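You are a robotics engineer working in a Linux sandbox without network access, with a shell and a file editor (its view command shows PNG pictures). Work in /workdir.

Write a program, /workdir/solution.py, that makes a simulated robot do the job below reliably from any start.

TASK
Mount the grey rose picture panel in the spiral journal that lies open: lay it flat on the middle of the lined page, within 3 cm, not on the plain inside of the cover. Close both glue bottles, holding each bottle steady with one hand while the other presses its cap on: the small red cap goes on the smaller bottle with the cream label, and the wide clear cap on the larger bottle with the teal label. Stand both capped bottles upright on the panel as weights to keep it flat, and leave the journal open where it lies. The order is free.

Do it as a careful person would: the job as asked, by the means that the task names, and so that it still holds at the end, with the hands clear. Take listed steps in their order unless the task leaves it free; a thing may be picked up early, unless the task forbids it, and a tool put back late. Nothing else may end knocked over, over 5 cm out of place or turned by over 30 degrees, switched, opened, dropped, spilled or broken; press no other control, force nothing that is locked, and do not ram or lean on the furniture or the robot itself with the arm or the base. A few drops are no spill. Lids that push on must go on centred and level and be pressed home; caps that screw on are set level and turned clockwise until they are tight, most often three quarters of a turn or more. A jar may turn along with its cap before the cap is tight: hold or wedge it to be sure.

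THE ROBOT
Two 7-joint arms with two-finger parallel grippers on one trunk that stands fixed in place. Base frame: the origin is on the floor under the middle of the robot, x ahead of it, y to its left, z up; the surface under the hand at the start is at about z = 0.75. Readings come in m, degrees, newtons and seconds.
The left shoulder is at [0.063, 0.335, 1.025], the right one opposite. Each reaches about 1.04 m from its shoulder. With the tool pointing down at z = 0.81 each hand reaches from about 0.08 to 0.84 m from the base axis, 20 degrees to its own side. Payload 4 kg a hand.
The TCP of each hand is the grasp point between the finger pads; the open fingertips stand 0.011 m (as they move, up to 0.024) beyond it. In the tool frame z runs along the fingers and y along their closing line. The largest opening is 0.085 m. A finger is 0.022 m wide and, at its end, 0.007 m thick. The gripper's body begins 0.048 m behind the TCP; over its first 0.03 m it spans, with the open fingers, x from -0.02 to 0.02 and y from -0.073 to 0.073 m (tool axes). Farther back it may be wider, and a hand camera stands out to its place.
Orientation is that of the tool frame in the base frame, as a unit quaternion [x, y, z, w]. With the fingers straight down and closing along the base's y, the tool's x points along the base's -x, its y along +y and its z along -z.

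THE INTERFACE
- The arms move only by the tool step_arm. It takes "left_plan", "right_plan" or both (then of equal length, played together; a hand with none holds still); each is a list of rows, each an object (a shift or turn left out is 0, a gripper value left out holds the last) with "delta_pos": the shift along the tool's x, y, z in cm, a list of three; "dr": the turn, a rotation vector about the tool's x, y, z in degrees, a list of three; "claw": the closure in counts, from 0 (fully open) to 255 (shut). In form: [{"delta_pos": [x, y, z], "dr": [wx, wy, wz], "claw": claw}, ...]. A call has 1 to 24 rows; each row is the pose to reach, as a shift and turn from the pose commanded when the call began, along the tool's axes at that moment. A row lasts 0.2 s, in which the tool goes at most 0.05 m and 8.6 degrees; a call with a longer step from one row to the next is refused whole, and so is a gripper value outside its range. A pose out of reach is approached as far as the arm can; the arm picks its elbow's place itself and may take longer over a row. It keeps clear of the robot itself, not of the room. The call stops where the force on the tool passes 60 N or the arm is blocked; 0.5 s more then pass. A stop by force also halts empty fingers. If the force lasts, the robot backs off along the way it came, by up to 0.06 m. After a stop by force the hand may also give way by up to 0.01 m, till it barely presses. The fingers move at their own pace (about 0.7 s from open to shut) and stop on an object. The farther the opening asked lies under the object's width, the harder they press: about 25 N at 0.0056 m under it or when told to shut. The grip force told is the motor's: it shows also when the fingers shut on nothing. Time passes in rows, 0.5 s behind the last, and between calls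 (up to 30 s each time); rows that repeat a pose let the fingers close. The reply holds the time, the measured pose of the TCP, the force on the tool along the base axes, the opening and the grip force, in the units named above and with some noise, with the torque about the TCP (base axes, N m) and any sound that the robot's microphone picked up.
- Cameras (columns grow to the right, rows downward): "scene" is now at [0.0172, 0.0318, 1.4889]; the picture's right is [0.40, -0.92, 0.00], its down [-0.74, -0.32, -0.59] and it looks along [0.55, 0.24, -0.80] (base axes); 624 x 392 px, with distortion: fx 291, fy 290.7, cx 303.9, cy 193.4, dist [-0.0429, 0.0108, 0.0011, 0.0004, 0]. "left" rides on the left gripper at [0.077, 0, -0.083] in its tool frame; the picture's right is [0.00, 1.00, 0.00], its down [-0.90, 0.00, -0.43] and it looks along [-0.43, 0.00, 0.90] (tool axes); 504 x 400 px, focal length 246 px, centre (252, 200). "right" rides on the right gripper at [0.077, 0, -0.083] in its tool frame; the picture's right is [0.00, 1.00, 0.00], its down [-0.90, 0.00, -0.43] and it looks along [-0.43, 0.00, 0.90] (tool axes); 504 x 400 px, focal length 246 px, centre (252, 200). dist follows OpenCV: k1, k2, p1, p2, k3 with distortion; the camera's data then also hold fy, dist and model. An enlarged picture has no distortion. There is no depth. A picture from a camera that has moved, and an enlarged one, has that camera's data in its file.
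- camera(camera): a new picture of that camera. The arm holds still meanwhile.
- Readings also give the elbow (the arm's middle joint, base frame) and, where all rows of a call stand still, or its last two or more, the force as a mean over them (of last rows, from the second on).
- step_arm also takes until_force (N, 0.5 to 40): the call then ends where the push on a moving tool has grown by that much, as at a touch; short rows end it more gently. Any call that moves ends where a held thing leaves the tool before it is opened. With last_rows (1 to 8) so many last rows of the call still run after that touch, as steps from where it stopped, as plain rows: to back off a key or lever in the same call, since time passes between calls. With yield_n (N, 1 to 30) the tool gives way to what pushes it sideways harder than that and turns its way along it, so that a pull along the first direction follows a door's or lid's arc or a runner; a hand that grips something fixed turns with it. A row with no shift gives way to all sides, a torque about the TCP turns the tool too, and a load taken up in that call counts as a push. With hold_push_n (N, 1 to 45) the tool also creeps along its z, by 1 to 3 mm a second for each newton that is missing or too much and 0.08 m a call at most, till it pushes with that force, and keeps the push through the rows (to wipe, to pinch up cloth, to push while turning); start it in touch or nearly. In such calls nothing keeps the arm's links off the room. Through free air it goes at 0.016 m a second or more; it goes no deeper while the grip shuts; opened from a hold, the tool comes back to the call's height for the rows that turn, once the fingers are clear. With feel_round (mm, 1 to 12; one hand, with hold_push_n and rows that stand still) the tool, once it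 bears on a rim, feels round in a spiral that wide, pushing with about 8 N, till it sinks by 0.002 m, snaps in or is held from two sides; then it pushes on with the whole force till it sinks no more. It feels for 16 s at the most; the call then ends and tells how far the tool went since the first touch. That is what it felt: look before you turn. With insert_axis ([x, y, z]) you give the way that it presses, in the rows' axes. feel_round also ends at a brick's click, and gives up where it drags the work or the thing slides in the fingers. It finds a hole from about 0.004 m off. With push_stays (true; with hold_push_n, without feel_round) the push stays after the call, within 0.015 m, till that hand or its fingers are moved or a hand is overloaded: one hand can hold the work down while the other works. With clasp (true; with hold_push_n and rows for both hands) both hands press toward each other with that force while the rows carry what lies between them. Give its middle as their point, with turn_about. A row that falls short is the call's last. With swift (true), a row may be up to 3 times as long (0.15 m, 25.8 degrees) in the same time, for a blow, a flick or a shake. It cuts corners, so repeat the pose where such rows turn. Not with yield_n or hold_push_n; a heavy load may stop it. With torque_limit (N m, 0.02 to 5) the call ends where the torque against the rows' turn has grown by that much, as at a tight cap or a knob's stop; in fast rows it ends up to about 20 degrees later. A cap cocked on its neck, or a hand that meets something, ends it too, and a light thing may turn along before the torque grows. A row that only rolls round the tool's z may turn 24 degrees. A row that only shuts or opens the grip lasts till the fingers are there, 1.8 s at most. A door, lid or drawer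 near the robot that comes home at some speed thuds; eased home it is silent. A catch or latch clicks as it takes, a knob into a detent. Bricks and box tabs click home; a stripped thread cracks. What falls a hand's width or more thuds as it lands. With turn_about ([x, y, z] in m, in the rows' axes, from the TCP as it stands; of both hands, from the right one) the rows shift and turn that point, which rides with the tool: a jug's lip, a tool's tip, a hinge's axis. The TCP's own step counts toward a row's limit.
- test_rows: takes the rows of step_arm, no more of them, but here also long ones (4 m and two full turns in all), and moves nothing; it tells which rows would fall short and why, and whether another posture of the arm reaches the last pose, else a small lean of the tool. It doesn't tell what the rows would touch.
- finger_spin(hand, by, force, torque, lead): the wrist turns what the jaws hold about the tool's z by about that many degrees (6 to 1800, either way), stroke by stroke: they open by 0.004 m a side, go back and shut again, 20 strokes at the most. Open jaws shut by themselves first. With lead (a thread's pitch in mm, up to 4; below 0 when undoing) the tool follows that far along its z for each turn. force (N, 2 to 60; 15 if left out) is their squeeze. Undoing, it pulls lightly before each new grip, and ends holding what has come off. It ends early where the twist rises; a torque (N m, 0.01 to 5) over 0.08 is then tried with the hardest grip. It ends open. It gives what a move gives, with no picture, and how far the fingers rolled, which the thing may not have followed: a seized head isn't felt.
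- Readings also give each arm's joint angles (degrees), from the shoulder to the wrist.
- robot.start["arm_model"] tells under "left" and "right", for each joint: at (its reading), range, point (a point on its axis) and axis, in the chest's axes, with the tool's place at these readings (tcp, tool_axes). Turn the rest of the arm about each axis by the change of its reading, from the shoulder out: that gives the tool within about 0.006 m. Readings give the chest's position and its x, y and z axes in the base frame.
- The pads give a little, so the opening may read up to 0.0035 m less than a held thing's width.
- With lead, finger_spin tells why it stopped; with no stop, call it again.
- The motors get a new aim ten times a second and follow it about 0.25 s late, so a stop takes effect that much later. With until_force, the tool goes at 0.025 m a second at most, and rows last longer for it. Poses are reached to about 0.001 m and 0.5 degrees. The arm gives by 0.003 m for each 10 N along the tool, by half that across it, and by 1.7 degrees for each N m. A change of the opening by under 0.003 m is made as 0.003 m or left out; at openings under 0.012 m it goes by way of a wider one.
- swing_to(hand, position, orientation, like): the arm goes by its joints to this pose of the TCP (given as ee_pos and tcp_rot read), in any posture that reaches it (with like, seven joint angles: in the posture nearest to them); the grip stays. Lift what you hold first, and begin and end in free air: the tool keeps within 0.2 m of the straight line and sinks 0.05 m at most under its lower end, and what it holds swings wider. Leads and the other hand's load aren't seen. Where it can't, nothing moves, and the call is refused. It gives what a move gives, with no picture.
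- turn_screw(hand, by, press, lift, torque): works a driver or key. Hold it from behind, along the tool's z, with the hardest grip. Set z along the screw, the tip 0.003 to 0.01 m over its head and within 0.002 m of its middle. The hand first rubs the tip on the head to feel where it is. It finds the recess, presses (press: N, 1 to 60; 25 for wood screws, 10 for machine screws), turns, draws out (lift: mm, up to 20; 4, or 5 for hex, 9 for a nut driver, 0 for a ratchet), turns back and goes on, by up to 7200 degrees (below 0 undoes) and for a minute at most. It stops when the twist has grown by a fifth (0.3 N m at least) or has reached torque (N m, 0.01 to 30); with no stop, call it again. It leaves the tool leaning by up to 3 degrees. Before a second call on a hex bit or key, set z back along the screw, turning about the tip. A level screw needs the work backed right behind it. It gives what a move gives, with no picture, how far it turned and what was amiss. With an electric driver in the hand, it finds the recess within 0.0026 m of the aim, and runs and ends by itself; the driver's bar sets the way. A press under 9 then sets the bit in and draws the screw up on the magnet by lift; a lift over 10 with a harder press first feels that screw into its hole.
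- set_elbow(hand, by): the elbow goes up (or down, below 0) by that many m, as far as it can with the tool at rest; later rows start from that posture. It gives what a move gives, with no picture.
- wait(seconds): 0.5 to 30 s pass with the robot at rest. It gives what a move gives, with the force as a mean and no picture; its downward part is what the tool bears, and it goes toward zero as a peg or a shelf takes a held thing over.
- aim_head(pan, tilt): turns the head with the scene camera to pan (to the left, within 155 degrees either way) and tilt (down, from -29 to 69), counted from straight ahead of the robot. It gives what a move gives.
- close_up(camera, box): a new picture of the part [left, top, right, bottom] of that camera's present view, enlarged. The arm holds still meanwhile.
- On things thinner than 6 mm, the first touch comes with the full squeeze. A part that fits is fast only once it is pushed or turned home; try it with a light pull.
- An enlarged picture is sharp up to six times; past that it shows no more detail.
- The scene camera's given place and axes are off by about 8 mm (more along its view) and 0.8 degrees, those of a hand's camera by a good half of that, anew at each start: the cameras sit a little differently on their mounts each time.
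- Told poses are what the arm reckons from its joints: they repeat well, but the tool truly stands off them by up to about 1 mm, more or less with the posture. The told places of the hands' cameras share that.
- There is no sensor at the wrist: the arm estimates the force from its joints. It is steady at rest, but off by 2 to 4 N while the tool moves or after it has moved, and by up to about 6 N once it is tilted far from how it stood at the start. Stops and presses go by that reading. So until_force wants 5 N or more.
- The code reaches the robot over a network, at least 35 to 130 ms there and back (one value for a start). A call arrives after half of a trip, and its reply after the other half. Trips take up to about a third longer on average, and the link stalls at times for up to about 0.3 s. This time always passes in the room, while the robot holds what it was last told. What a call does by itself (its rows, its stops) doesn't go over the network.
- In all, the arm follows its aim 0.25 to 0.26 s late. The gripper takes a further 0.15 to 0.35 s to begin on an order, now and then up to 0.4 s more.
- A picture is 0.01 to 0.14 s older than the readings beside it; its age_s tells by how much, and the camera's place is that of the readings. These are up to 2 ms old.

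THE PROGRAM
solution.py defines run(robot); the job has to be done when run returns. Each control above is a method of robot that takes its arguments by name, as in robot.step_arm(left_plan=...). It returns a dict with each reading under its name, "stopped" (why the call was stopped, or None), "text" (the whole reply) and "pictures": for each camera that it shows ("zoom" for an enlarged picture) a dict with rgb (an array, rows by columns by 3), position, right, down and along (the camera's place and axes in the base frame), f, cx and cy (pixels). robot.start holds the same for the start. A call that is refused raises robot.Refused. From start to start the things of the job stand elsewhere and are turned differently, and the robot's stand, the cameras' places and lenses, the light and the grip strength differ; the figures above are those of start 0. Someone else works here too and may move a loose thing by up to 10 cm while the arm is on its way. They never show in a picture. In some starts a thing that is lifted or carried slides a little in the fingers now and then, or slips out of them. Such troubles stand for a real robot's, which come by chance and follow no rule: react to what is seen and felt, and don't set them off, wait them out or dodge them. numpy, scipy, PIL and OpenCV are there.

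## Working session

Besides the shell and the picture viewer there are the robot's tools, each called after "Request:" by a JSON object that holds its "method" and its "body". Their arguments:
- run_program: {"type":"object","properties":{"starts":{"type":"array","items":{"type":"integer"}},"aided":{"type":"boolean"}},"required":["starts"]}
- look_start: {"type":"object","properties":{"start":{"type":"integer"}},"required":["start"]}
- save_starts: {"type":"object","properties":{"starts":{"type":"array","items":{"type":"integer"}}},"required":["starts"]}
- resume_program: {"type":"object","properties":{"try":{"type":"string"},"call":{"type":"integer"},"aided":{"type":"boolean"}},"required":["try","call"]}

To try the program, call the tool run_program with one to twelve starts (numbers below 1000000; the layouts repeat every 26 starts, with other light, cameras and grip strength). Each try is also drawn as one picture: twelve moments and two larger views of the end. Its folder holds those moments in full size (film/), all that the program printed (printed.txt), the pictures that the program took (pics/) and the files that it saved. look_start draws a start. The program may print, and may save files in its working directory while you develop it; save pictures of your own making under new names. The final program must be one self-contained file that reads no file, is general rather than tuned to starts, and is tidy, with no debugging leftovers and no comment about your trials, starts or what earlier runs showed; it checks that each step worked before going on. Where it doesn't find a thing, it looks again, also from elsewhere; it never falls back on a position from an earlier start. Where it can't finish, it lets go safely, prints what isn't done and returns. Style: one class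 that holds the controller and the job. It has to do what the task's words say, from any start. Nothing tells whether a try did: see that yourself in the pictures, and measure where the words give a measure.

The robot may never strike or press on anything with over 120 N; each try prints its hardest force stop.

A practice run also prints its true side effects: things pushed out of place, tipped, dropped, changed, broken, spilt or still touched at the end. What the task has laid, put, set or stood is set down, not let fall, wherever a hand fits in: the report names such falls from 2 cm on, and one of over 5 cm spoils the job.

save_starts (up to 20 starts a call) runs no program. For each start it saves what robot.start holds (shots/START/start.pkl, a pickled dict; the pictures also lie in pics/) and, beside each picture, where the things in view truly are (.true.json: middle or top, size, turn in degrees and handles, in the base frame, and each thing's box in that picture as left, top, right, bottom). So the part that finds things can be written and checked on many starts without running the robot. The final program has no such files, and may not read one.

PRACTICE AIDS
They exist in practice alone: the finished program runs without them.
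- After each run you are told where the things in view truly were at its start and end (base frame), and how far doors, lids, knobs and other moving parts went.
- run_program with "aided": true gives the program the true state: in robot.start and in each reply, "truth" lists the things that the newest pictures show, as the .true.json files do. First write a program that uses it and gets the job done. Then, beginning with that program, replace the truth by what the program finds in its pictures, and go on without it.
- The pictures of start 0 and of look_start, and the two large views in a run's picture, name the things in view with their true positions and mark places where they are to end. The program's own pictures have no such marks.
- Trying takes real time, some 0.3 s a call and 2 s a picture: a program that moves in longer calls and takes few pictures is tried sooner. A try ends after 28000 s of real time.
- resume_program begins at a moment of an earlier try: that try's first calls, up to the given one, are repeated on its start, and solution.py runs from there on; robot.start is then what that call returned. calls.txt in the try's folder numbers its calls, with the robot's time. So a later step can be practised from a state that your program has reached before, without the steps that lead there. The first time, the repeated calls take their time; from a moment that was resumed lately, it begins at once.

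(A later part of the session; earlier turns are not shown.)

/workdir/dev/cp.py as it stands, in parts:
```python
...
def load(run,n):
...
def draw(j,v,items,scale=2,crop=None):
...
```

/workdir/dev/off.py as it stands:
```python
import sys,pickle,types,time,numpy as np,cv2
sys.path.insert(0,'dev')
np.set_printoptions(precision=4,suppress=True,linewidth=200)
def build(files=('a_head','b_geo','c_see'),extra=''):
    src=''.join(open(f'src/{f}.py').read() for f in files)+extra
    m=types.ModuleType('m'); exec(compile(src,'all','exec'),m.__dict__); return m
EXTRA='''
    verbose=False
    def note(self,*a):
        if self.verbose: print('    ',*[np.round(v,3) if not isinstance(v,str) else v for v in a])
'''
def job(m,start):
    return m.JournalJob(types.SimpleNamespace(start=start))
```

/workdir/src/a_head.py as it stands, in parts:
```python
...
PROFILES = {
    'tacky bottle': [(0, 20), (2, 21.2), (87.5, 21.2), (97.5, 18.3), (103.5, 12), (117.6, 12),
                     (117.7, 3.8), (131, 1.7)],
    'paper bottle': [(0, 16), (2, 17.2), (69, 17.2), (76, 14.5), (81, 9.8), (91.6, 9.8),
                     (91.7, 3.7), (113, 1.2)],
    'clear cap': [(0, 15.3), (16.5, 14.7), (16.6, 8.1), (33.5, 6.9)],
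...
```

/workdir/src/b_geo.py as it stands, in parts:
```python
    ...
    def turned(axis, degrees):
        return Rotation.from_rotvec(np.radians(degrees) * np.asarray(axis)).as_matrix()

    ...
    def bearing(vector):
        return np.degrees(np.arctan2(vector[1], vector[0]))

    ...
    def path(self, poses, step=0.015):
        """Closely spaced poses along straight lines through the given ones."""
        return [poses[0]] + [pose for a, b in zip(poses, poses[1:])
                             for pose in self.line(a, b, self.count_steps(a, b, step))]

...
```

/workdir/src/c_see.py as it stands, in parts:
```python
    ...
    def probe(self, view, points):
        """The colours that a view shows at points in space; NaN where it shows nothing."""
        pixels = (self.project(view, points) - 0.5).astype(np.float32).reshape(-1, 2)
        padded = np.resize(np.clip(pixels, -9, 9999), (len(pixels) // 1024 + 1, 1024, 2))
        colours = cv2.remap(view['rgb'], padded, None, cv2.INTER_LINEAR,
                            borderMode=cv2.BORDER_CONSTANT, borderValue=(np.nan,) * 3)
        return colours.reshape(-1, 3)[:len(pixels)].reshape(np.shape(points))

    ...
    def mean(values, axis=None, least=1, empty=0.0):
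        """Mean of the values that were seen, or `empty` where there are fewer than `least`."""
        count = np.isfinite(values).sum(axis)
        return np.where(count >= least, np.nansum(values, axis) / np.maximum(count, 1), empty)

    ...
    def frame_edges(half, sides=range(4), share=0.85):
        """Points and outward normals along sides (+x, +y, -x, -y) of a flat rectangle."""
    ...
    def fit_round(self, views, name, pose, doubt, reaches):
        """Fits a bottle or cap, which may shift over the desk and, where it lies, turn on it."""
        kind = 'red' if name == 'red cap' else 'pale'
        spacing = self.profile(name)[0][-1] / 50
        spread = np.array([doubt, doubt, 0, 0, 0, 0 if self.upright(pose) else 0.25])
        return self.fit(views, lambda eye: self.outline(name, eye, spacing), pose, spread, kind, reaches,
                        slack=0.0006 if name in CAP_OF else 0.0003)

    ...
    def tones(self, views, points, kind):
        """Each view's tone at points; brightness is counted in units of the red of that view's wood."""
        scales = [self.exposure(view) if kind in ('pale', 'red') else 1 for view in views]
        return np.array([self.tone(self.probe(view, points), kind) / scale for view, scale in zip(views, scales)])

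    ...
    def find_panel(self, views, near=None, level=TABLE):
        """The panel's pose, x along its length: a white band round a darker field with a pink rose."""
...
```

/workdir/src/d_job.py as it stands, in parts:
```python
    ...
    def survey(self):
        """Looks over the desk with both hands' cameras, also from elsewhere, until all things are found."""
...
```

```bash
cd /workdir; cat src/b_geo.py
```

```text
    # ------------------------------------------------------------------ geometry

    @staticmethod
    def unit(vectors):
        return vectors / np.maximum(np.linalg.norm(vectors, axis=-1, keepdims=True), 1e-12)

    @staticmethod
    def turned(axis, degrees):
        return Rotation.from_rotvec(np.radians(degrees) * np.asarray(axis)).as_matrix()

    @staticmethod
    def bearing(vector):
        return np.degrees(np.arctan2(vector[1], vector[0]))

    @staticmethod
    def tool(bearing, lean=0.0, roll=0.0):
        """Fingers that lean from straight down toward a bearing; at roll 0 the camera is on that side."""
        return Rotation.from_euler('ZYZ', [bearing, 180 - lean, 180 + roll], degrees=True).as_matrix()

    @staticmethod
    def along(axis, source=UP):
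        """The least turn that takes one direction to another."""
        return Rotation.align_vectors([axis], [source])[0].as_matrix()

    @staticmethod
    def chain(outer, inner):
        return outer[0] + outer[1] @ inner[0], outer[1] @ inner[1]

    @staticmethod
    def inverse(pose):
        return -pose[1].T @ pose[0], pose[1].T

    @staticmethod
    def upright(pose):
        return pose[1][2, 2] > 0.9

    @staticmethod
    def raised(pose, by):
        return pose[0] + by * UP, pose[1]

    @staticmethod
    def backed(pose, by):
        """A tool pose drawn back along the fingers."""
        return pose[0] - by * pose[1][:, 2], pose[1]

    @staticmethod
    def span(first, second):
        """The distance and the angle between two poses."""
        return np.linalg.norm(second[0] - first[0]), np.degrees(Rotation.from_matrix(first[1].T @ second[1]).magnitude())

    @staticmethod
    def line(first, second, count):
        """Evenly spaced poses that lead from one pose to another."""
        shares = np.arange(1, count + 1)[:, None] / count
        turns = Rotation.from_rotvec(shares * Rotation.from_matrix(first[1].T @ second[1]).as_rotvec())
        return list(zip(first[0] + shares * (second[0] - first[0]), first[1] @ turns.as_matrix()))

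    def count_steps(self, first, second, step):
        distance, angle = self.span(first, second)
        return int(max(distance / step, angle / min(8.0, 400 * step))) + 1

    def path(self, poses, step=0.015):
        """Closely spaced poses along straight lines through the given ones."""
        return [poses[0]] + [pose for a, b in zip(poses, poses[1:])
                             for pose in self.line(a, b, self.count_steps(a, b, step))]

    @staticmethod
    def fingertip(gap):
        """How far the fingertips stand beyond the TCP at an opening."""
        return np.interp(gap, [0, 0.025, 0.048, 0.066, 0.085], [0.0239, 0.0237, 0.0214, 0.0176, 0.011])

    def profile(self, name):
        """Heights and radii of a round thing, a bottle with its cap once that is on."""
        rings = np.array(PROFILES[name]) / 1000
        if name in self.capped:
            cap = np.array(PROFILES[CAP_OF[name]]) / 1000 + [SEAT_HEIGHT[name], 0]
            rings = np.vstack([rings[rings[:, 0] < cap[0, 0] - 1e-4], cap])
        return rings.T

    def off_journal(self, points):
        """How far points lie outside the open journal; below 0 over it."""
        local = (points - self.page[0]) @ self.page[1] - [0, PAGE_HALF[1], 0]
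        return np.max(np.abs(local[..., :2]) - [PAGE_HALF[0], 2 * PAGE_HALF[1]], -1)

    # ------------------------------------------------------------------ moving

    def call(self, control, **arguments):
        """Calls the robot, keeps its readings, and listens for the cap of the bottle that is held."""
        reply = getattr(self.robot, control)(**arguments)
        if 'left_ee_pos' in reply:
            self.state = reply
        if 'right' in self.held:
            name, heard = self.held['right'][0], reply.get('heard') or ''
            if 'snap' in heard:
                self.closed.add(name)
            if 'pop' in heard or self.lost('right'):
                self.closed.discard(name)
        return reply

    @contextmanager
    def attempt(self):
        """Runs steps that may fail; their trouble is told, and the job goes on after them."""
        try:
            yield
        except (Trouble, self.robot.Refused) as trouble:
            print('Trouble:', trouble)
            self.debug_trouble()

    def pose(self, hand):
        return np.array(self.state[hand + '_ee_pos']), Rotation.from_quat(self.state[hand + '_tcp_rot']).as_matrix()

    def gap(self, hand):
        return self.state[hand + '_finger_gap']

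    def rows(self, hand, poses):
        origin, turn = self.pose(hand)
        return [{'delta_pos': (100 * turn.T @ (position - origin)).tolist(),
                 'dr': Rotation.from_matrix(turn.T @ rotation).as_rotvec(degrees=True).tolist()}
                for position, rotation in poses]

    def move_hands(self, goals, step=0.04, **options):
        """Moves hands along straight lines. True if the touch that until_force asks for ended it."""
        secure = [hand for hand in self.held if not self.lost(hand)]
        for _ in range(12):
            count = max(self.count_steps(self.pose(hand), goal, step) for hand, goal in goals.items())
            lines = {hand: self.line(self.pose(hand), goal, count)[:20] for hand, goal in goals.items()}
            plans = {hand + '_plan': self.rows(hand, poses) for hand, poses in lines.items()}
            stopped = self.call('step_arm', **plans, **options)['stopped'] or ''
            for hand in filter(self.lost, secure):
                raise Trouble(f'the {self.held[hand][0]} slipped in the fingers')
            if 'until_force' in options and 'as was asked' in stopped:
                return True
            if 'left the tool' in stopped:
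                continue
            if stopped:
                raise Trouble(stopped)
            for hand, poses in lines.items():
                distance, angle = self.span(self.pose(hand), poses[-1])
                if distance > 0.02 or angle > 6:
                    raise Trouble(f'the {hand} hand fell short')
            if count <= 20:
                return False
        raise Trouble('a move did not come to its end')

    def move(self, hand, goal, step=0.04, **options):
        return self.move_hands({hand: goal}, step, **options)

    def touch(self, hand, expected, force=6):
        """Lowers a hand until it bears on something, if it does. An early stop is tried again: the reading may jump."""
        level = self.pose(hand)[0][2] - expected
        goal = self.raised(self.pose(hand), -expected - 0.012)
        for more in (0, 3, 6):
            if not self.move(hand, goal, 0.004, until_force=force + more):
                return False
            if self.pose(hand)[0][2] < level + 0.003:
                break
        return True

    def set_gap(self, hand, gap):
        claw = np.interp(gap, [0, 0.0168, 0.028, 0.035, 0.0484, 0.0656, 0.0853], [255, 205, 170, 150, 110, 60, 0])
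        if abs(gap - self.gap(hand)) > 0.002 or gap == 0:
            self.call('step_arm', **{hand + '_plan': [{'claw': int(claw)}]})

    def lost(self, hand):
        """Whether the fingers have closed under the width of what they held."""
        return self.gap(hand) < LEAST_GAP[self.held[hand][0]]

    def lookout(self, hand, place):
        x, y, z, lean = place
        return np.array([x, SIDE[hand] * y, z]), self.tool(0, lean)

    def swing(self, hand, goal, posture):
        """Goes by the joints from high over the desk's near part to a pose, so that the wrist does not wind up."""
        origin, turn = self.lifted(hand, self.pose(hand), CRUISE + 0.06)
        self.travel(hand, (np.minimum(origin, [0.62, 1, 2]), turn))
        try:
            stopped = self.call('swing_to', hand=hand, position=goal[0].tolist(), like=POSTURES[posture],
                                orientation=Rotation.from_matrix(goal[1]).as_quat().tolist())['stopped']
        except self.robot.Refused:
            return self.travel(hand, goal)
        if stopped:
            raise Trouble(stopped)

    def raise_elbow(self, hand):
        if self.state[hand + '_elbow'][2] < SHOULDER[hand][2] + 0.08:
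            self.call('set_elbow', hand=hand, by=0.12)
            self.note('elbow', self.state[hand + '_elbow'], self.state[hand + '_joint angles'])

    def wound(self, hand, posture):
        """How far the arm's joints are from a posture, at most."""
        return np.abs(np.subtract(self.state[hand + '_joint angles'], POSTURES[posture])).max()

    def go_home(self, hand):
        home = self.lookout(hand, HOME)
        if self.state[hand + '_joint angles'][5] > 40:
            with self.attempt():
                self.travel(hand, home)
        if self.wound(hand, 'down') > 50 or self.span(self.pose(hand), home)[0] > 0.01:
            self.swing(hand, home, 'down')
        self.set_gap(hand, 0.0853)

    # ------------------------------------------------------------------ keeping clear

    def hand_balls(self, gap):
        """Balls (x, y, z, radius) in the tool frame that enclose a hand."""
        tip = self.fingertip(gap)
        balls = [(0.077, 0, -0.09, 0.024), (0.055, 0, -0.11, 0.02), (-0.05, 0, -0.095, 0.02)]
        balls += [(0, 0, -0.085 - 0.225 * share, 0.04 + 0.025 * share) for share in np.linspace(0, 1, 7)]
        for side in (-1, 1):
            balls += [(0, side * (gap / 2 + 0.005), tip - back, 0.013) for back in (0.012, 0.034)]
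            balls += [(0, side * (gap / 4 + 0.033), -0.042, 0.022), (0, side * 0.046, -0.07, 0.022),
                      (0.055, side * 0.03, -0.165, 0.025)]
        return np.array(balls)

    def thing_balls(self, name):
        if name == 'panel':
            return np.array([(PANEL_HALF[0] * x, PANEL_HALF[1] * y, 0, 0.002)
                             for x, y in product(np.linspace(-1, 1, 9), np.linspace(-1, 1, 7))])
        heights, radii = self.profile(name)
        return np.array([(0, 0, height, np.interp(height - 0.006, heights, radii) + 0.001)
                         for height in np.linspace(0.01, heights[-1] - 0.005, 10)])

    @staticmethod
    def placed(balls, poses):
        return np.array([np.c_[origin + balls[:, :3] @ turn.T, balls[:, 3]] for origin, turn in poses])

    def swept(self, hand, poses, gap=None, load=None):
        """The balls of a hand and its load at each of the poses."""
        balls = self.hand_balls(self.gap(hand) if gap is None else gap)
        load = load or self.held.get(hand)
        if load:
            balls = np.vstack([balls, self.placed(self.thing_balls(load[0]), [load[1]])[0]])
        return self.placed(balls, poses)

    def obstacles(self, hand, but=()):
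        """The balls of all that a hand must keep off: the other hand, the lamp, bottles and caps."""
        balls = [self.swept(other, [self.pose(other)])[0] for other in SIDE if other != hand]
        balls += [self.placed(self.thing_balls(name), [pose])[0]
                  for name, pose in self.things.items() if name != 'panel' and name not in but]
        if self.lamp is not None:
            lamp = [(0, 0, -0.085, 0.12), (0, 0, 0.32, 0.115)] + [(0, 0, z, 0.03) for z in np.arange(0, 0.3, 0.03)]
            balls.append(np.array(lamp) + [*self.lamp[:2], TABLE, 0])
        return np.vstack(balls)

    @staticmethod
    def apart(balls, others):
        """The least gap between balls and others, for each pose that the balls were placed at."""
        flat, others = balls.reshape(-1, 4), others.reshape(-1, 4)
        gaps = cdist(flat[:, :3], others[:, :3]) - others[:, 3]
        return (gaps.min(1) - flat[:, 3]).reshape(balls.shape[:-1]).min(-1)

    @staticmethod
    def wrist(hand, pose):
        """From the shoulder to the wrist."""
        return pose[0] - WRIST * pose[1][:, 2] - SHOULDER[hand]

    def in_reach(self, hand, pose):
        """Whether the arm can take a pose, its elbow up, without straining a joint or meeting the trunk."""
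        wrist = self.wrist(hand, pose)
        length = np.linalg.norm(wrist)
        if not 0.29 < length < 0.722 or (wrist[0] < 0.15 and wrist[1] * SIDE[hand] < 0.1):
            return False
        way = wrist / length
        ahead = (UPPER_ARM ** 2 - FOREARM ** 2 + length ** 2) / (2 * length)
        elbow = ahead * way + np.sqrt(UPPER_ARM ** 2 - ahead ** 2) * self.unit(UP - way[2] * way)
        return (wrist - elbow) @ pose[1][:, 2] / FOREARM > np.cos(np.radians(112))

    def lifted(self, hand, pose, level):
        """A pose raised until hand and load are over a level, and drawn in as far as the reach demands."""
        balls = self.swept(hand, [pose])[0]
        pose = self.raised(pose, max(0.0, level - np.min(balls[:, 2] - balls[:, 3])))
        wrist = self.wrist(hand, pose)
        excess = np.hypot(*wrist[:2]) - np.sqrt(max(0.718 ** 2 - wrist[2] ** 2, 0))
        return pose[0] - max(excess, 0) * self.unit(wrist * [1, 1, 0]), pose[1]

    def is_clear(self, hand, way, obstacles):
        """Whether a way keeps its distance; near its ends, as far as the ends themselves do."""
        poses = self.path(way)
        balls = self.swept(hand, poses)
        gaps = self.apart(balls, obstacles)
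        points = np.array([pose[0] for pose in poses])
        wanted = np.minimum(*[gaps[end] + 0.12 * np.linalg.norm(points - points[end], axis=1) for end in (0, -1)])
        own = balls[:, :len(self.hand_balls(0))]
        beside = 0 if self.desk is None else np.maximum(self.desk[1] - own[..., 1], 0)
        floor = np.min(np.hypot(beside, np.maximum(own[..., 2] - CLUTTER, 0)) - own[..., 3], 1)
        stretch = [np.linalg.norm(self.wrist(hand, pose)) for pose in poses]
        return (np.all(gaps > np.minimum(wanted, 0.022) - 0.004) and floor.min() > min(floor[0], floor[-1], 0.02) - 0.004
                and 0.244 < min(stretch) and max(stretch) < 0.727)

    def ways(self, hand, goal, low):
        """Ways to a pose, the best first: a load stays low where it can, an empty hand goes over the top."""
        start = self.pose(hand)
        if low or np.hypot(*(goal[0] - start[0])[:2]) < 0.04:
            yield [start, goal]
        if low:
            middle = self.line(start, goal, 2)[0]
            centres = [middle, self.line(start, goal, 4)[0], start, goal]
            for radius, centre, twist in product((0, 0.05, 0.1, 0.16), centres, (0, 25, -25, 45)):
                for angle in range(0, 360 if radius else 1, 45):
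                    aside = radius * self.turned(UP, angle)[:, 0]
                    yield [start, (centre[0] + aside, self.turned(UP, twist) @ centre[1]), goal]
        for level, (out, into) in product(CRUISE + np.array([0, 0.05, 0.1]), product((0, 0.06), repeat=2)):
            first, last = self.backed(start, out), self.backed(goal, into)
            yield [start, first, self.lifted(hand, first, level), self.lifted(hand, last, level), last, goal]

    def travel(self, hand, goal, low=False):
        """Takes a hand and its load to a pose by a way that is clear and in reach."""
        obstacles, tested = self.obstacles(hand), 0
        step = 0.015 if hand in self.held else 0.04
        for way in self.ways(hand, goal, low):
            way = way[:1] + [b for a, b in zip(way, way[1:]) if self.count_steps(a, b, 0.003) > 1]
            if len(way) == 1:
                return
            if tested < 12 and self.is_clear(hand, way, obstacles):
                tested += 1
                verdict = self.call('test_rows', **{hand + '_plan': self.rows(hand, way[1:])})['text']
                self.note('way', hand, len(way), *([verdict[:200]] if 'fall short' in verdict else []))
                if 'fall short' not in verdict:
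                    for pose in way[1:]:
                        self.move(hand, pose, step)
                        self.raise_elbow(hand)
                    return
        raise Trouble(f'no clear way for the {hand} hand')
```

```bash
cd /workdir; cat dev/cp.py; cat dev/t_survey.py; cat dev/mk.py; ls runs/022_start19 | head -40
```

```text
import sys; sys.path.insert(0,'dev')
from off import *
import zlib,glob,vis
def load(run,n):
    m=build(('a_head','b_geo','c_see','d_job'))
    class J(m.JournalJob):
        verbose=True
        def note(s,*a):
            if s.verbose: print('    ',*[np.round(v,3) if not isinstance(v,(str,type(None))) else v for v in a])
        def checkpoint(s,*a): pass
    d=pickle.loads(zlib.decompress(open(glob.glob(f'runs/{run}/cp_{n:03d}*.pkl')[0],'rb').read()))
    j=J(types.SimpleNamespace(start=d['job']['state'])); j.__dict__.update(d['job'])
    V=[dict(v,rgb=v['rgb'].astype(np.float32)) for v in d['views'] or []]
    return m,j,V,d['truth']
def pic(j,run,name,hand): return j.view(hand,vis.load(f'runs/{run}/pics/{name}'))
def draw(j,v,items,scale=2,crop=None):
    im=np.nan_to_num(v.get('whole',v['rgb']),nan=0).clip(0,255).astype(np.uint8)[...,::-1]
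    im=cv2.resize(im,None,fx=scale,fy=scale,interpolation=cv2.INTER_CUBIC); allp=[]
    for (name,pose,col) in items:
        p=name if not isinstance(name,str) else j.outline(name,pose[1].T@(v['eye']-pose[0]),0.001)[0]
        for u in j.project(v,pose[0]+p@pose[1].T)*scale: cv2.circle(im,(int(u[0]),int(u[1])),1,col,-1); allp.append(u)
    if crop:
        c=np.mean(allp,0).astype(int); x=int(np.clip(c[0]-crop//2,0,im.shape[1]-crop)); y=int(np.clip(c[1]-crop//2,0,im.shape[0]-crop)); im=im[y:y+crop,x:x+crop]
    return im
"""all finders on saved surveys: t_survey.py 'glob' [names]"""
import sys,re; sys.path.insert(0,'dev')
from cp import *
from multiprocessing import Pool
N={'panel':'rose picture panel','tacky bottle':'tacky glue bottle','paper bottle':'paper glue bottle','clear cap':'clear glue cap','red cap':'red nozzle cap'}
m=build(('a_head','b_geo','c_see','d_job'))
class J(m.JournalJob):
    def note(s,*a): s.notes.append(a)
    def checkpoint(s,*a): pass
def one(f):
    d=pickle.loads(zlib.decompress(open(f,'rb').read())); T=d['truth']
    j=J(types.SimpleNamespace(start=d['job']['state'])); j.__dict__.update(d['job']); j.notes=[]
    V=[dict(v,rgb=v['rgb'].astype(np.float32)) for v in d['views']]
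    if j.desk is None: j.find_room(V)
    j.page=j.find_page(V) or j.page; out=[]
    j.capped={b for b,c in m.CAP_OF.items() if N[c] in T and T[N[c]]['centre'][2]>0.85}
    for name in (sys.argv[2].split(',') if len(sys.argv)>2 else N):
        if name in [m.CAP_OF[b] for b in j.capped]: continue
        j.notes=[]; t0=time.time(); p=j.find(name,V,None,0.25); t=T.get(N[name])
        c=None if p is None else p[0]+p[1][:,2]*(0 if name=='panel' else m.PROFILES[name][-1][0]/2000)
        if t is None and name=='red cap': t={'centre':np.r_[j.page[0][:2]+[0.404,-0.075],0.758]}
        err=None if p is None or t is None else 1000*np.linalg.norm(c-t['centre'])
        out.append((name,err,t and t['centre'],c,j.notes,time.time()-t0))
    return f,len(V),out
if __name__=='__main__':
    F=[]
    for pat in sys.argv[1].split(','):
        for d in sorted(glob.glob('runs/'+pat+'*')): F+=sorted(glob.glob(d+'/cp_*survey.pkl'))[:6]
    R=Pool(2).map(one,F); pickle.dump(R,open('/tmp/survey.pkl','wb'))
    for name in N:
        E=[(f,n,o) for f,n,out in R for o in out if o[0]==name]
        if not E: continue
        e=[o[1] for f,n,o in E if o[1] is not None]
        print(name,len(E),'err',np.percentile(e,[50,90,100]).round(1),'cpu %.1f'%max(o[5] for f,n,o in E))
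        for f,n,o in E:
            if o[1] is None or o[1]>8: print('   ',f[5:-11],n,o[1] and round(o[1]),o[2],o[3] if o[3] is None else o[3].round(3))
"""mk.py dev [resume TRY TAG [code]] | final"""
import sys,re,pickle,base64,glob,zlib
src=''.join(open(f'/workdir/src/{f}.py').read() for f in ('a_head','b_geo','c_see','d_job'))
HOOKS=r'''

import pickle, base64, zlib, traceback
np.set_printoptions(precision=3, suppress=True, linewidth=200)
KEYS = ('mount', 'things', 'held', 'capped', 'page', 'desk', 'bare', 'lamp')
class Stop(BaseException): pass
class Dev(JournalJob):
    calls = 0; log = None; STOP = %(stop)r; truth = {}
    def say(self, *a):
        if Dev.log is None: Dev.log = open('log.txt', 'w')
        print('[%%d t%%.0f]' %% (self.calls, self.state['time']), *a, file=Dev.log, flush=True)
    def note(self, *a):
        self.say(*[v if isinstance(v, (str, type(None))) else np.round(v, 3) for v in a])
    def call(self, control, **kw):
        r = JournalJob.call(self, control, **kw); self.calls += 1
        for t in r.get('truth') or []: self.truth[t['name']] = t
        extra = [l for l in r['text'].split('\n') if not l.startswith(('time', 'left_', 'right_', 'chest', 'head pan', 'left joints', 'right joints', 'truth'))]
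        if control in ('step_arm', 'swing_to'):
            for h in SIDE:
                if h + '_plan' in kw or kw.get('hand') == h:
                    self.say('  ', control[:5], h, np.array(r[h + '_ee_pos']), 'q', np.round(r[h + '_joint angles']).astype(int), 'F', r[h + '_ft_force'], 'gap', r[h + '_finger_gap'], self.slid(h, r), ' | '.join(extra)[:300])
        return r
    def slid(self, h, r):
        N = {'panel': 'rose picture panel', 'tacky bottle': 'tacky glue bottle', 'paper bottle': 'paper glue bottle', 'clear cap': 'clear glue cap', 'red cap': 'red nozzle cap'}
        if h not in self.held: return ''
        n = self.held[h][0]; t = [t for t in r.get('truth') or [] if t['name'] == N.get(n)]
        if not t: return 'H'
        p = self.in_hand(h); c = p[0] + p[1][:, 2] * (0 if n == 'panel' else PROFILES[n][-1][0] / 2000)
        return 'H%%s/%%s' %% (np.round(1000 * (np.array(t[0]['centre']) - c)).astype(int), t[0].get('tilt'))
    def checkpoint(self, tag, views=None):
        self.say('== checkpoint', tag)
        d = {k: getattr(self, k) for k in self.__dict__ if k not in ('robot', 'calls', 'state')}
        d['state'] = {k: v for k, v in self.state.items() if k != 'pictures'}
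        pack = None if views is None else [{k: (v.astype(np.float16) if k == 'rgb' else v) for k, v in w.items() if k != 'whole'} for w in views]
        open('cp_%%03d_%%s.pkl' %% (self.calls, tag), 'wb').write(zlib.compress(pickle.dumps({'job': d, 'views': pack, 'truth': dict(self.truth)}), 1))
    def debug_trouble(self):
        self.say(traceback.format_exc()[-700:])
        self.checkpoint('trouble')
        if self.STOP: raise Stop
def run(robot):
    job = Dev(robot)
    try:
%(body)s
    except Stop: print('stopped for debugging')
    print('calls', job.calls, 'time', job.state['time'])
'''
if sys.argv[1]=='final':
    src=re.sub(r'(?m)^ *self\.(note|checkpoint|debug_trouble)\(.*\)\n','',src)
else:
    body='        job.run()'
    if len(sys.argv)>2:
        f=glob.glob(f'/workdir/runs/{sys.argv[2]}/cp_{sys.argv[3]}*.pkl')[0]
        d=pickle.loads(zlib.decompress(open(f,'rb').read()))['job']; d.pop('state'); n=int(f.split('cp_')[1][:3])
        blob=base64.b64encode(zlib.compress(pickle.dumps(d))).decode()
        code=sys.argv[4] if len(sys.argv)>4 else ''
        body=f"        job.__dict__.update(pickle.loads(zlib.decompress(base64.b64decode({blob!r})))); job.calls = {n}; Dev.prepare = lambda s: None\n"
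        if code: body+=f"        try: {code}\n        except Trouble as e: print('Trouble', e); job.debug_trouble(); job.let_go()\n"
        body+="        job.run()"
        print('resume at call',n)
    src+=HOOKS%dict(stop=sys.argv[1]=='stop',body=body)
open('/workdir/solution.py','w').write(src); compile(src,'s','exec'); print(len(src.splitlines()),'lines')
calls.txt
cp_014_survey.pkl
cp_016_step.pkl
cp_047_pushed.pkl
cp_082_survey.pkl
cp_084_shifted.pkl
cp_084_step.pkl
cp_090_again.pkl
cp_092_again.pkl
cp_104_again.pkl
cp_106_again.pkl
cp_108_held.pkl
cp_113_again.pkl
cp_115_again.pkl
cp_131_capped.pkl
cp_150_survey.pkl
cp_159_survey.pkl
cp_161_step.pkl
cp_166_again.pkl
cp_168_again.pkl
cp_179_again.pkl
cp_183_shifted.pkl
cp_189_again.pkl
cp_191_again.pkl
cp_203_again.pkl
cp_205_again.pkl
cp_207_held.pkl
cp_212_again.pkl
cp_214_again.pkl
cp_234_capped.pkl
cp_254_survey.pkl
cp_263_survey.pkl
film
film.png
log.txt
pics
printed.txt
solution.py
```

```bash
cd /workdir; cat > /tmp/p1.py <<'E'
import sys; sys.path.insert(0,'dev')
from cp import *
m,j,V,T=load('022_start19',82)
t=T['rose picture panel']; print(t); print(j.page[0], j.bearing(j.page[1][:,0]))
p=j.find_panel(V,j.page[0],m.PAGE); print(p[0], j.bearing(p[1][:,0]))
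e,_=j.frame_edges((0.051,0.0405)); o,_=j.frame_edges(m.PANEL_HALF)
ims=[]
for v in V:
    if np.isfinite(j.probe(v,p[0][None])).all():
        ims.append(draw(j,v,[(e,p,(0,0,255)),(o,p,(0,255,0))],3,420))
cv2.imwrite('v/a.png',np.hstack(ims)); print(len(ims))
E
python3 /tmp/p1.py
```

```text
{'name': 'rose picture panel', 'centre': [0.409, 0.253, 0.766], 'size': [0.106, 0.14, 0.001], 'yaw': -102.0, 'tilt': 0, 'foot_top_z': [0.766, 0.767]}
[0.414  0.2516 0.766 ] -12.339062195882896
     panel [0.415 0.253 0.767] 0.779 1.0
[0.4172 0.2536 0.767 ] 167.89517492074893
2
```

View /workdir/v/a.png

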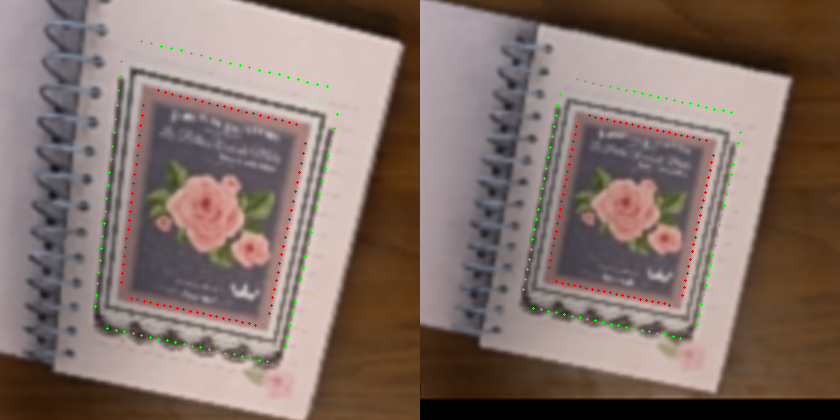

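```bash
cd /workdir; python3 - <<'E'
import pickle,numpy as np
R=pickle.load(open('/tmp/survey.pkl','rb'))
for f,n,out in R:
    for o in out:
        if o[0]=='panel' and o[3] is not None and o[2] is not None: print(f[5:-11],n,np.round(1000*(o[3]-o[2])[:2]),o[2], round(o[5],1))
E
python3 - <<'E'
import json,glob
for s in range(26):
    f=glob.glob(f'/workdir/shots/{s}/pics/*scene*.true.json')
    if not f: continue
    d=json.load(open(f[0])); d=d if isinstance(d,list) else d.get('things',d)
    print(s,[(t['centre'],t.get('yaw')) for t in d if 'rose' in t['name']])
E
```

```text
022_start12/cp_012 6 [ 7. -1.] [0.313, -0.145, 0.751] 4.5
022_start12/cp_081 6 [ 5. -2.] [0.36, 0.257, 0.766] 0.6
022_start12/cp_151 6 [ 4. -2.] [0.36, 0.257, 0.766] 0.8
022_start12/cp_238 6 [ 4. -2.] [0.36, 0.257, 0.766] 0.7
022_start12/cp_264 6 [ 4. -2.] [0.36, 0.257, 0.766] 0.7
022_start12/cp_290 6 [ 4. -2.] [0.36, 0.257, 0.766] 0.7
022_start13/cp_014 6 [1. 1.] [0.5, -0.322, 0.751] 4.6
022_start13/cp_065 6 [ 4. -0.] [0.455, 0.252, 0.766] 0.9
022_start13/cp_138 6 [ 3. -1.] [0.455, 0.252, 0.766] 0.7
022_start13/cp_147 12 [ 4. -1.] [0.455, 0.252, 0.766] 1.5
022_start13/cp_243 6 [ 4. -0.] [0.455, 0.252, 0.766] 0.6
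022_start13/cp_252 12 [ 4. -1.] [0.455, 0.252, 0.766] 1.6
022_start14/cp_014 6 [ 2. -1.] [0.425, -0.152, 0.751] 8.1
022_start14/cp_081 6 [ 5. -2.] [0.407, 0.25, 0.766] 1.9
022_start14/cp_153 6 [ 5. -2.] [0.407, 0.25, 0.766] 2.0
022_start14/cp_178 6 [ 5. -2.] [0.407, 0.25, 0.766] 1.9
022_start14/cp_202 6 [ 5. -2.] [0.407, 0.25, 0.766] 1.6
022_start14/cp_226 6 [ 5. -2.] [0.407, 0.25, 0.766] 1.6
022_start15/cp_014 6 [-0. -0.] [0.374, 0.007, 0.751] 2.8
022_start15/cp_084 6 [ 0. -1.] [0.404, 0.258, 0.766] 0.3
022_start15/cp_156 6 [ 0. -1.] [0.404, 0.258, 0.766] 0.3
022_start15/cp_165 12 [ 0. -1.] [0.404, 0.258, 0.766] 0.5
022_start15/cp_189 6 [ 0. -1.] [0.404, 0.258, 0.766] 0.2
022_start15/cp_198 12 [ 0. -1.] [0.404, 0.258, 0.766] 0.5
022_start16/cp_014 6 [3. 0.] [0.471, -0.06, 0.751] 5.5
022_start16/cp_085 6 [ 3. -1.] [0.407, 0.253, 0.766] 1.5
022_start16/cp_152 6 [ 3. -2.] [0.407, 0.253, 0.766] 1.4
022_start16/cp_161 12 [ 3. -1.] [0.407, 0.253, 0.766] 2.4
022_start16/cp_256 6 [11. -2.] [0.407, 0.253, 0.766] 1.2
022_start16/cp_265 12 [ 4. -1.] [0.407, 0.253, 0.766] 2.2
022_start17/cp_014 6 [3. 1.] [0.418, -0.208, 0.751] 2.7
022_start17/cp_100 6 [ 1. -1.] [0.404, 0.245, 0.766] 0.2
022_start17/cp_169 6 [ 2. -0.] [0.404, 0.245, 0.766] 0.2
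022_start17/cp_178 12 [2. 0.] [0.404, 0.245, 0.766] 0.3
022_start17/cp_273 6 [ 9. -2.] [0.404, 0.245, 0.766] 0.1
022_start17/cp_282 12 [ 2. -0.] [0.404, 0.245, 0.766] 0.3
022_start18/cp_014 6 [0. 2.] [0.343, -0.364, 0.751] 3.1
022_start18/cp_079 6 [0. 2.] [0.398, -0.456, 0.751] 3.4
022_start18/cp_114 6 [ 0. -4.] [0.41, 0.204, 0.766] 0.1
022_start18/cp_138 6 [ 0. -4.] [0.41, 0.204, 0.766] 0.1
022_start18/cp_162 6 [ 0. -3.] [0.41, 0.204, 0.766] 0.1
022_start18/cp_186 6 [ 0. -3.] [0.41, 0.204, 0.766] 0.1
022_start19/cp_014 6 [5. 2.] [0.338, -0.08, 0.751] 9.3
022_start19/cp_082 6 [8. 1.] [0.409, 0.253, 0.766] 2.1
022_start19/cp_150 6 [8. 0.] [0.409, 0.253, 0.766] 1.4
022_start19/cp_159 12 [8. 1.] [0.409, 0.253, 0.766] 2.6
022_start19/cp_254 6 [15. -2.] [0.409, 0.253, 0.766] 1.1
022_start19/cp_263 12 [9. 1.] [0.409, 0.253, 0.766] 2.2
022_start20/cp_014 6 [7. 1.] [0.477, -0.134, 0.751] 6.9
022_start20/cp_023 12 [8. 1.] [0.477, -0.134, 0.751] 10.8
022_start20/cp_094 6 [ 6. -1.] [0.412, 0.262, 0.766] 1.3
022_start20/cp_103 12 [ 6. -1.] [0.412, 0.262, 0.766] 2.3
022_start20/cp_173 6 [ 6. -1.] [0.412, 0.262, 0.766] 1.0
022_start20/cp_182 12 [ 6. -2.] [0.412, 0.262, 0.766] 2.0
022_start21/cp_014 6 [7. 1.] [0.314, -0.029, 0.751] 2.9
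022_start21/cp_084 6 [ 7. -1.] [0.36, 0.303, 0.766] 0.4
022_start21/cp_151 6 [ 6. -2.] [0.36, 0.303, 0.766] 0.3
022_start21/cp_246 6 [16.  7.] [0.36, 0.303, 0.766] 0.3
0 [([0.479, -0.063, 0.751], -90.0), ([0.706, 0.324, 0.757], -12.0), ([0.716, 0.299, 0.759], 89.0), ([0.728, 0.328, 0.759], -120.0)]
1 [([0.413, -0.356, 0.751], -90.0)]
2 [([0.351, -0.224, 0.751], -90.0)]
3 [([0.282, -0.124, 0.751], -90.0), ([0.666, 0.299, 0.759], 89.0)]
4 [([0.498, -0.148, 0.751], -90.0), ([0.706, 0.274, 0.757], -12.0), ([0.716, 0.249, 0.759], 89.0)]
5 [([0.416, -0.017, 0.751], -90.0)]
6 [([0.449, -0.083, 0.751], -90.0), ([0.706, 0.324, 0.757], -12.0), ([0.716, 0.299, 0.759], 89.0)]
7 [([0.527, -0.078, 0.751], -90.0), ([0.756, 0.324, 0.757], -12.0)]
8 [([0.365, 0.004, 0.751], -90.0), ([0.706, 0.274, 0.757], -12.0), ([0.716, 0.249, 0.759], 89.0), ([0.728, 0.278, 0.759], -120.0)]
9 [([0.36, -0.246, 0.751], -90.0), ([0.706, 0.224, 0.757], -12.0), ([0.716, 0.199, 0.759], 89.0)]
10 [([0.443, -0.105, 0.751], -90.0), ([0.656, 0.224, 0.757], -12.0), ([0.666, 0.199, 0.759], 89.0), ([0.678, 0.228, 0.759], -120.0), ([0.697, 0.238, 0.764], 119.0)]
11 [([0.313, -0.351, 0.751], -90.0)]
12 [([0.313, -0.145, 0.751], -90.0), ([0.656, 0.274, 0.757], -12.0)]
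13 [([0.5, -0.322, 0.751], -90.0)]
14 [([0.425, -0.152, 0.751], -90.0)]
15 [([0.374, 0.007, 0.751], -90.0), ([0.706, 0.274, 0.757], -12.0), ([0.716, 0.249, 0.759], 89.0), ([0.728, 0.278, 0.759], -120.0)]
16 [([0.471, -0.06, 0.751], -90.0), ([0.716, 0.249, 0.759], 89.0), ([0.706, 0.274, 0.757], -12.0), ([0.728, 0.278, 0.759], -120.0), ([0.739, 0.258, 0.758], 155.0), ([0.75, 0.238, 0.759], 96.0), ([0.747, 0.288, 0.764], 119.0)]
17 [([0.418, -0.208, 0.751], -90.0), ([0.716, 0.249, 0.759], 89.0), ([0.706, 0.274, 0.757], -12.0), ([0.728, 0.278, 0.759], -120.0)]
18 [([0.343, -0.364, 0.751], -90.0), ([0.716, 0.199, 0.759], 89.0), ([0.706, 0.224, 0.757], -12.0), ([0.728, 0.228, 0.759], -120.0)]
19 [([0.338, -0.08, 0.751], -90.0), ([0.706, 0.274, 0.757], -12.0), ([0.716, 0.249, 0.759], 89.0), ([0.728, 0.278, 0.759], -120.0), ([0.739, 0.258, 0.758], 155.0)]
20 [([0.477, -0.134, 0.751], -90.0), ([0.706, 0.274, 0.757], -12.0), ([0.716, 0.249, 0.759], 89.0), ([0.728, 0.278, 0.759], -120.0)]
21 [([0.314, -0.029, 0.751], -90.0), ([0.656, 0.324, 0.757], -12.0), ([0.666, 0.299, 0.759], 89.0), ([0.678, 0.328, 0.759], -120.0), ([0.689, 0.308, 0.758], 155.0)]
22 [([0.361, -0.312, 0.751], -90.0), ([0.666, 0.249, 0.759], 89.0), ([0.656, 0.274, 0.757], -12.0)]
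23 [([0.38, -0.183, 0.751], -90.0), ([0.706, 0.274, 0.757], -12.0)]
24 [([0.364, -0.196, 0.751], -90.0), ([0.716, 0.299, 0.759], 89.0), ([0.706, 0.324, 0.757], -12.0), ([0.728, 0.328, 0.759], -120.0), ([0.739, 0.308, 0.758], 155.0)]
25 [([0.294, -0.157, 0.751], -90.0), ([0.666, 0.249, 0.759], 89.0), ([0.656, 0.274, 0.757], -12.0)]
```

```bash
cd /workdir; python3 - <<'E'
import pickle,numpy as np
R=pickle.load(open('/tmp/survey.pkl','rb'))
for nm in ('paper bottle','tacky bottle'):
  good=[];bad=[]
  for f,n,out in R:
    for o in out:
        if o[0]==nm:
            for a in o[4]:
                if a[0]==nm:
                    d=np.linalg.norm(a[1][:2]-o[2][:2])
                    (good if d<0.012 else bad).append((round(a[2]*a[3],2),round(a[2],2),round(a[3],2),round(a[4],2),round(a[5],2),f[5:-11],n,a[1][:2].round(3),round(d,3)))
  print(nm)
  for g in sorted(good,key=lambda g:g[0])[:8]: print(' good',g)
  for g in sorted([b for b in bad if (b[3]>0.25)==(nm=='tacky bottle') and b[4]<0.25],key=lambda g:-g[0])[:8]: print(' bad',g)
E
```

```text
paper bottle
 good (np.float64(0.43), np.float64(0.65), np.float64(0.66), 0.0, 0.0, '022_start20/cp_094', 6, array([0.732, 0.078]), np.float64(0.002))
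 good (np.float64(0.44), np.float64(0.66), np.float64(0.67), 0.0, 0.0, '022_start20/cp_173', 6, array([0.735, 0.078]), np.float64(0.004))
 good (np.float64(0.45), np.float64(0.66), np.float64(0.68), 0.0, 0.0, '022_start20/cp_014', 6, array([0.732, 0.078]), np.float64(0.002))
 good (np.float64(0.48), np.float64(0.86), np.float64(0.56), 0.0, 0.0, '022_start19/cp_082', 6, array([ 0.549, -0.124]), np.float64(0.003))
 good (np.float64(0.49), np.float64(0.86), np.float64(0.57), 0.0, 0.0, '022_start19/cp_014', 6, array([ 0.549, -0.124]), np.float64(0.003))
 good (np.float64(0.5), np.float64(0.73), np.float64(0.68), 0.0, 0.0, '022_start20/cp_103', 12, array([0.732, 0.078]), np.float64(0.002))
 good (np.float64(0.5), np.float64(0.73), np.float64(0.69), 0.0, 0.0, '022_start20/cp_182', 12, array([0.732, 0.078]), np.float64(0.002))
 good (np.float64(0.51), np.float64(0.73), np.float64(0.7), 0.0, 0.0, '022_start20/cp_023', 12, array([0.732, 0.078]), np.float64(0.002))
 bad (np.float64(0.47), np.float64(0.79), np.float64(0.6), 0.0, 0.0, '022_start17/cp_100', 6, array([ 0.585, -0.198]), np.float64(0.265))
 bad (np.float64(0.46), np.float64(0.78), np.float64(0.59), 0.0, 0.0, '022_start17/cp_169', 6, array([ 0.585, -0.198]), np.float64(0.265))
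 bad (np.float64(0.46), np.float64(0.78), np.float64(0.6), 0.0, 0.0, '022_start17/cp_273', 6, array([ 0.585, -0.198]), np.float64(0.479))
 bad (np.float64(0.45), np.float64(0.8), np.float64(0.56), 0.0, 0.0, '022_start17/cp_014', 6, array([ 0.585, -0.198]), np.float64(0.278))
 bad (np.float64(0.39), np.float64(0.72), np.float64(0.54), 0.0, 0.0, '022_start20/cp_014', 6, array([ 0.588, -0.195]), np.float64(0.307))
 bad (np.float64(0.39), np.float64(0.71), np.float64(0.55), 0.0, 0.0, '022_start20/cp_094', 6, array([ 0.588, -0.195]), np.float64(0.307))
 bad (np.float64(0.39), np.float64(0.71), np.float64(0.54), 0.0, 0.0, '022_start20/cp_173', 6, array([ 0.588, -0.195]), np.float64(0.307))
 bad (np.float64(0.37), np.float64(0.69), np.float64(0.53), 0.0, 0.0, '022_start14/cp_153', 6, array([ 0.583, -0.2  ]), np.float64(0.261))
tacky bottle
 good (np.float64(0.39), np.float64(0.84), np.float64(0.46), 0.53, 0.0, '022_start15/cp_189', 6, array([ 0.528, -0.022]), np.float64(0.005))
 good (np.float64(0.41), np.float64(0.69), np.float64(0.59), 0.6, 0.0, '022_start20/cp_014', 6, array([ 0.795, -0.018]), np.float64(0.005))
 good (np.float64(0.42), np.float64(0.7), np.float64(0.6), 0.61, 0.0, '022_start20/cp_094', 6, array([ 0.795, -0.018]), np.float64(0.005))
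 good (np.float64(0.44), np.float64(0.89), np.float64(0.5), 0.54, 0.0, '022_start15/cp_156', 6, array([ 0.528, -0.022]), np.float64(0.005))
 good (np.float64(0.44), np.float64(0.89), np.float64(0.5), 0.56, 0.0, '022_start15/cp_165', 12, array([ 0.531, -0.022]), np.float64(0.002))
 good (np.float64(0.44), np.float64(0.89), np.float64(0.49), 0.58, 0.0, '022_start15/cp_198', 12, array([ 0.531, -0.022]), np.float64(0.002))
 good (np.float64(0.46), np.float64(0.77), np.float64(0.59), 0.59, 0.0, '022_start20/cp_103', 12, array([ 0.795, -0.021]), np.float64(0.004))
 good (np.float64(0.47), np.float64(0.79), np.float64(0.6), 0.59, 0.0, '022_start20/cp_023', 12, array([ 0.795, -0.021]), np.float64(0.004))
 bad (np.float64(0.17), np.float64(0.35), np.float64(0.49), 0.81, 0.0, '022_start13/cp_138', 6, array([0.745, 0.261]), np.float64(0.252))
 bad (np.float64(0.15), np.float64(0.3), np.float64(0.51), 0.8, 0.0, '022_start13/cp_243', 6, array([0.745, 0.261]), np.float64(0.252))
```

```bash
cd /workdir; cat > /tmp/p2.py <<'E'
import sys; sys.path.insert(0,'dev')
from cp import *
rows=[]
for run,n,foot in (('022_start17',100,(0.585,-0.198)),('022_start20',94,(0.732,0.078)),('022_start19',82,(0.549,-0.124))):
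    m,j,V,T=load(run,n)
    p,sh=j.fit_round(V,'paper bottle',(np.array([*foot,0.75]),np.eye(3)),0.01,(0.005,0.003))
    ims=[draw(j,v,[('paper bottle',p,(0,0,255))],2,240) for v in V]
    rows.append(np.hstack(ims))
cv2.imwrite('v/a.png',np.vstack(rows))
E
python3 /tmp/p2.py
```

```text
(no output)
```

View /workdir/v/a.png

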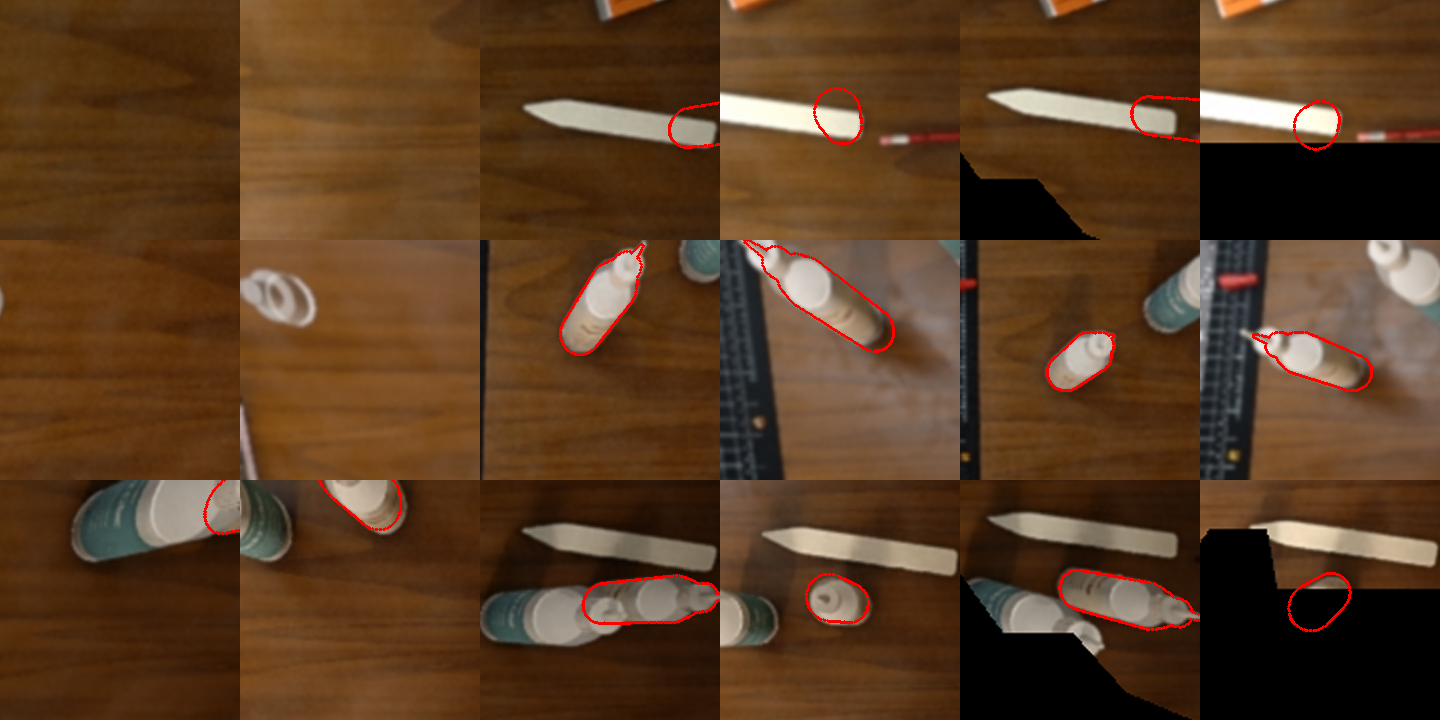

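```bash
cd /workdir; cat > /tmp/p3.py <<'E'
import sys; sys.path.insert(0,'dev')
from cp import *
R=pickle.load(open('/tmp/survey.pkl','rb'))
res={}
for f,n,out in R[::2]:
    run,num=f.split('/')[1],int(f.split('cp_')[1][:3])
    m,j,V,T=load(run,num); j.verbose=False
    N={'paper bottle':'paper glue bottle','tacky bottle':'tacky glue bottle'}
    for o in out:
        nm=o[0]
        if nm not in N: continue
        for a in o[4]:
            if a[0]==nm and a[2]*a[3]>0.2 and (a[4]>0.25)==(nm=='tacky bottle') and a[5]<0.25:
                p,sh=j.fit_round(V,nm,(a[1],np.eye(3)),0.01,(0.005,0.003))
                top=m.PROFILES[nm][-1][0]/1000; r=m.PROFILES[nm][1][1]/1000
                pts=np.array([p[0]+0.75*r*j.turned(m.UP,ang)[:,0]+0.62*top*m.UP for ang in range(0,360,30)])
                t=j.tones(V,pts,'pale')
                fill=float(j.mean(np.where(np.isnan(t),np.nan,t>0.45)))
                d=np.linalg.norm(p[0][:2]-o[2][:2])
                res.setdefault((nm,d<0.012),[]).append((round(fill,2),round(float(a[2]*a[3]),2),run[-2:],num,n))
for k,v in res.items():
    print(k,len(v),sorted(v,reverse=not k[1])[:12])
E
python3 /tmp/p3.py
```

```text
('tacky bottle', np.True_) 17 [(1.0, 0.39, '15', 189, 6), (1.0, 0.41, '20', 14, 6), (1.0, 0.42, '20', 94, 6), (1.0, 0.44, '15', 156, 6), (1.0, 0.49, '18', 162, 6), (1.0, 0.5, '18', 14, 6), (1.0, 0.51, '18', 114, 6), (1.0, 0.58, '17', 14, 6), (1.0, 0.63, '21', 14, 6), (1.0, 0.66, '16', 14, 6), (1.0, 0.66, '19', 14, 6), (1.0, 0.69, '13', 14, 6)]
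('paper bottle', np.True_) 25 [(1.0, 0.43, '20', 94, 6), (1.0, 0.44, '20', 173, 6), (1.0, 0.45, '20', 14, 6), (1.0, 0.49, '19', 14, 6), (1.0, 0.57, '15', 156, 6), (1.0, 0.58, '15', 189, 6), (1.0, 0.6, '15', 14, 6), (1.0, 0.63, '18', 114, 6), (1.0, 0.63, '18', 162, 6), (1.0, 0.63, '21', 14, 6), (1.0, 0.64, '17', 169, 6), (1.0, 0.64, '18', 14, 6)]
('paper bottle', np.False_) 26 [(1.0, 0.3, '17', 14, 6), (1.0, 0.28, '13', 138, 6), (1.0, 0.27, '21', 151, 6), (1.0, 0.26, '21', 14, 6), (1.0, 0.24, '19', 150, 6), (0.96, 0.25, '13', 14, 6), (0.81, 0.22, '12', 264, 6), (0.65, 0.46, '17', 169, 6), (0.65, 0.45, '17', 14, 6), (0.62, 0.46, '17', 273, 6), (0.62, 0.39, '20', 173, 6), (0.62, 0.39, '20', 94, 6)]
```

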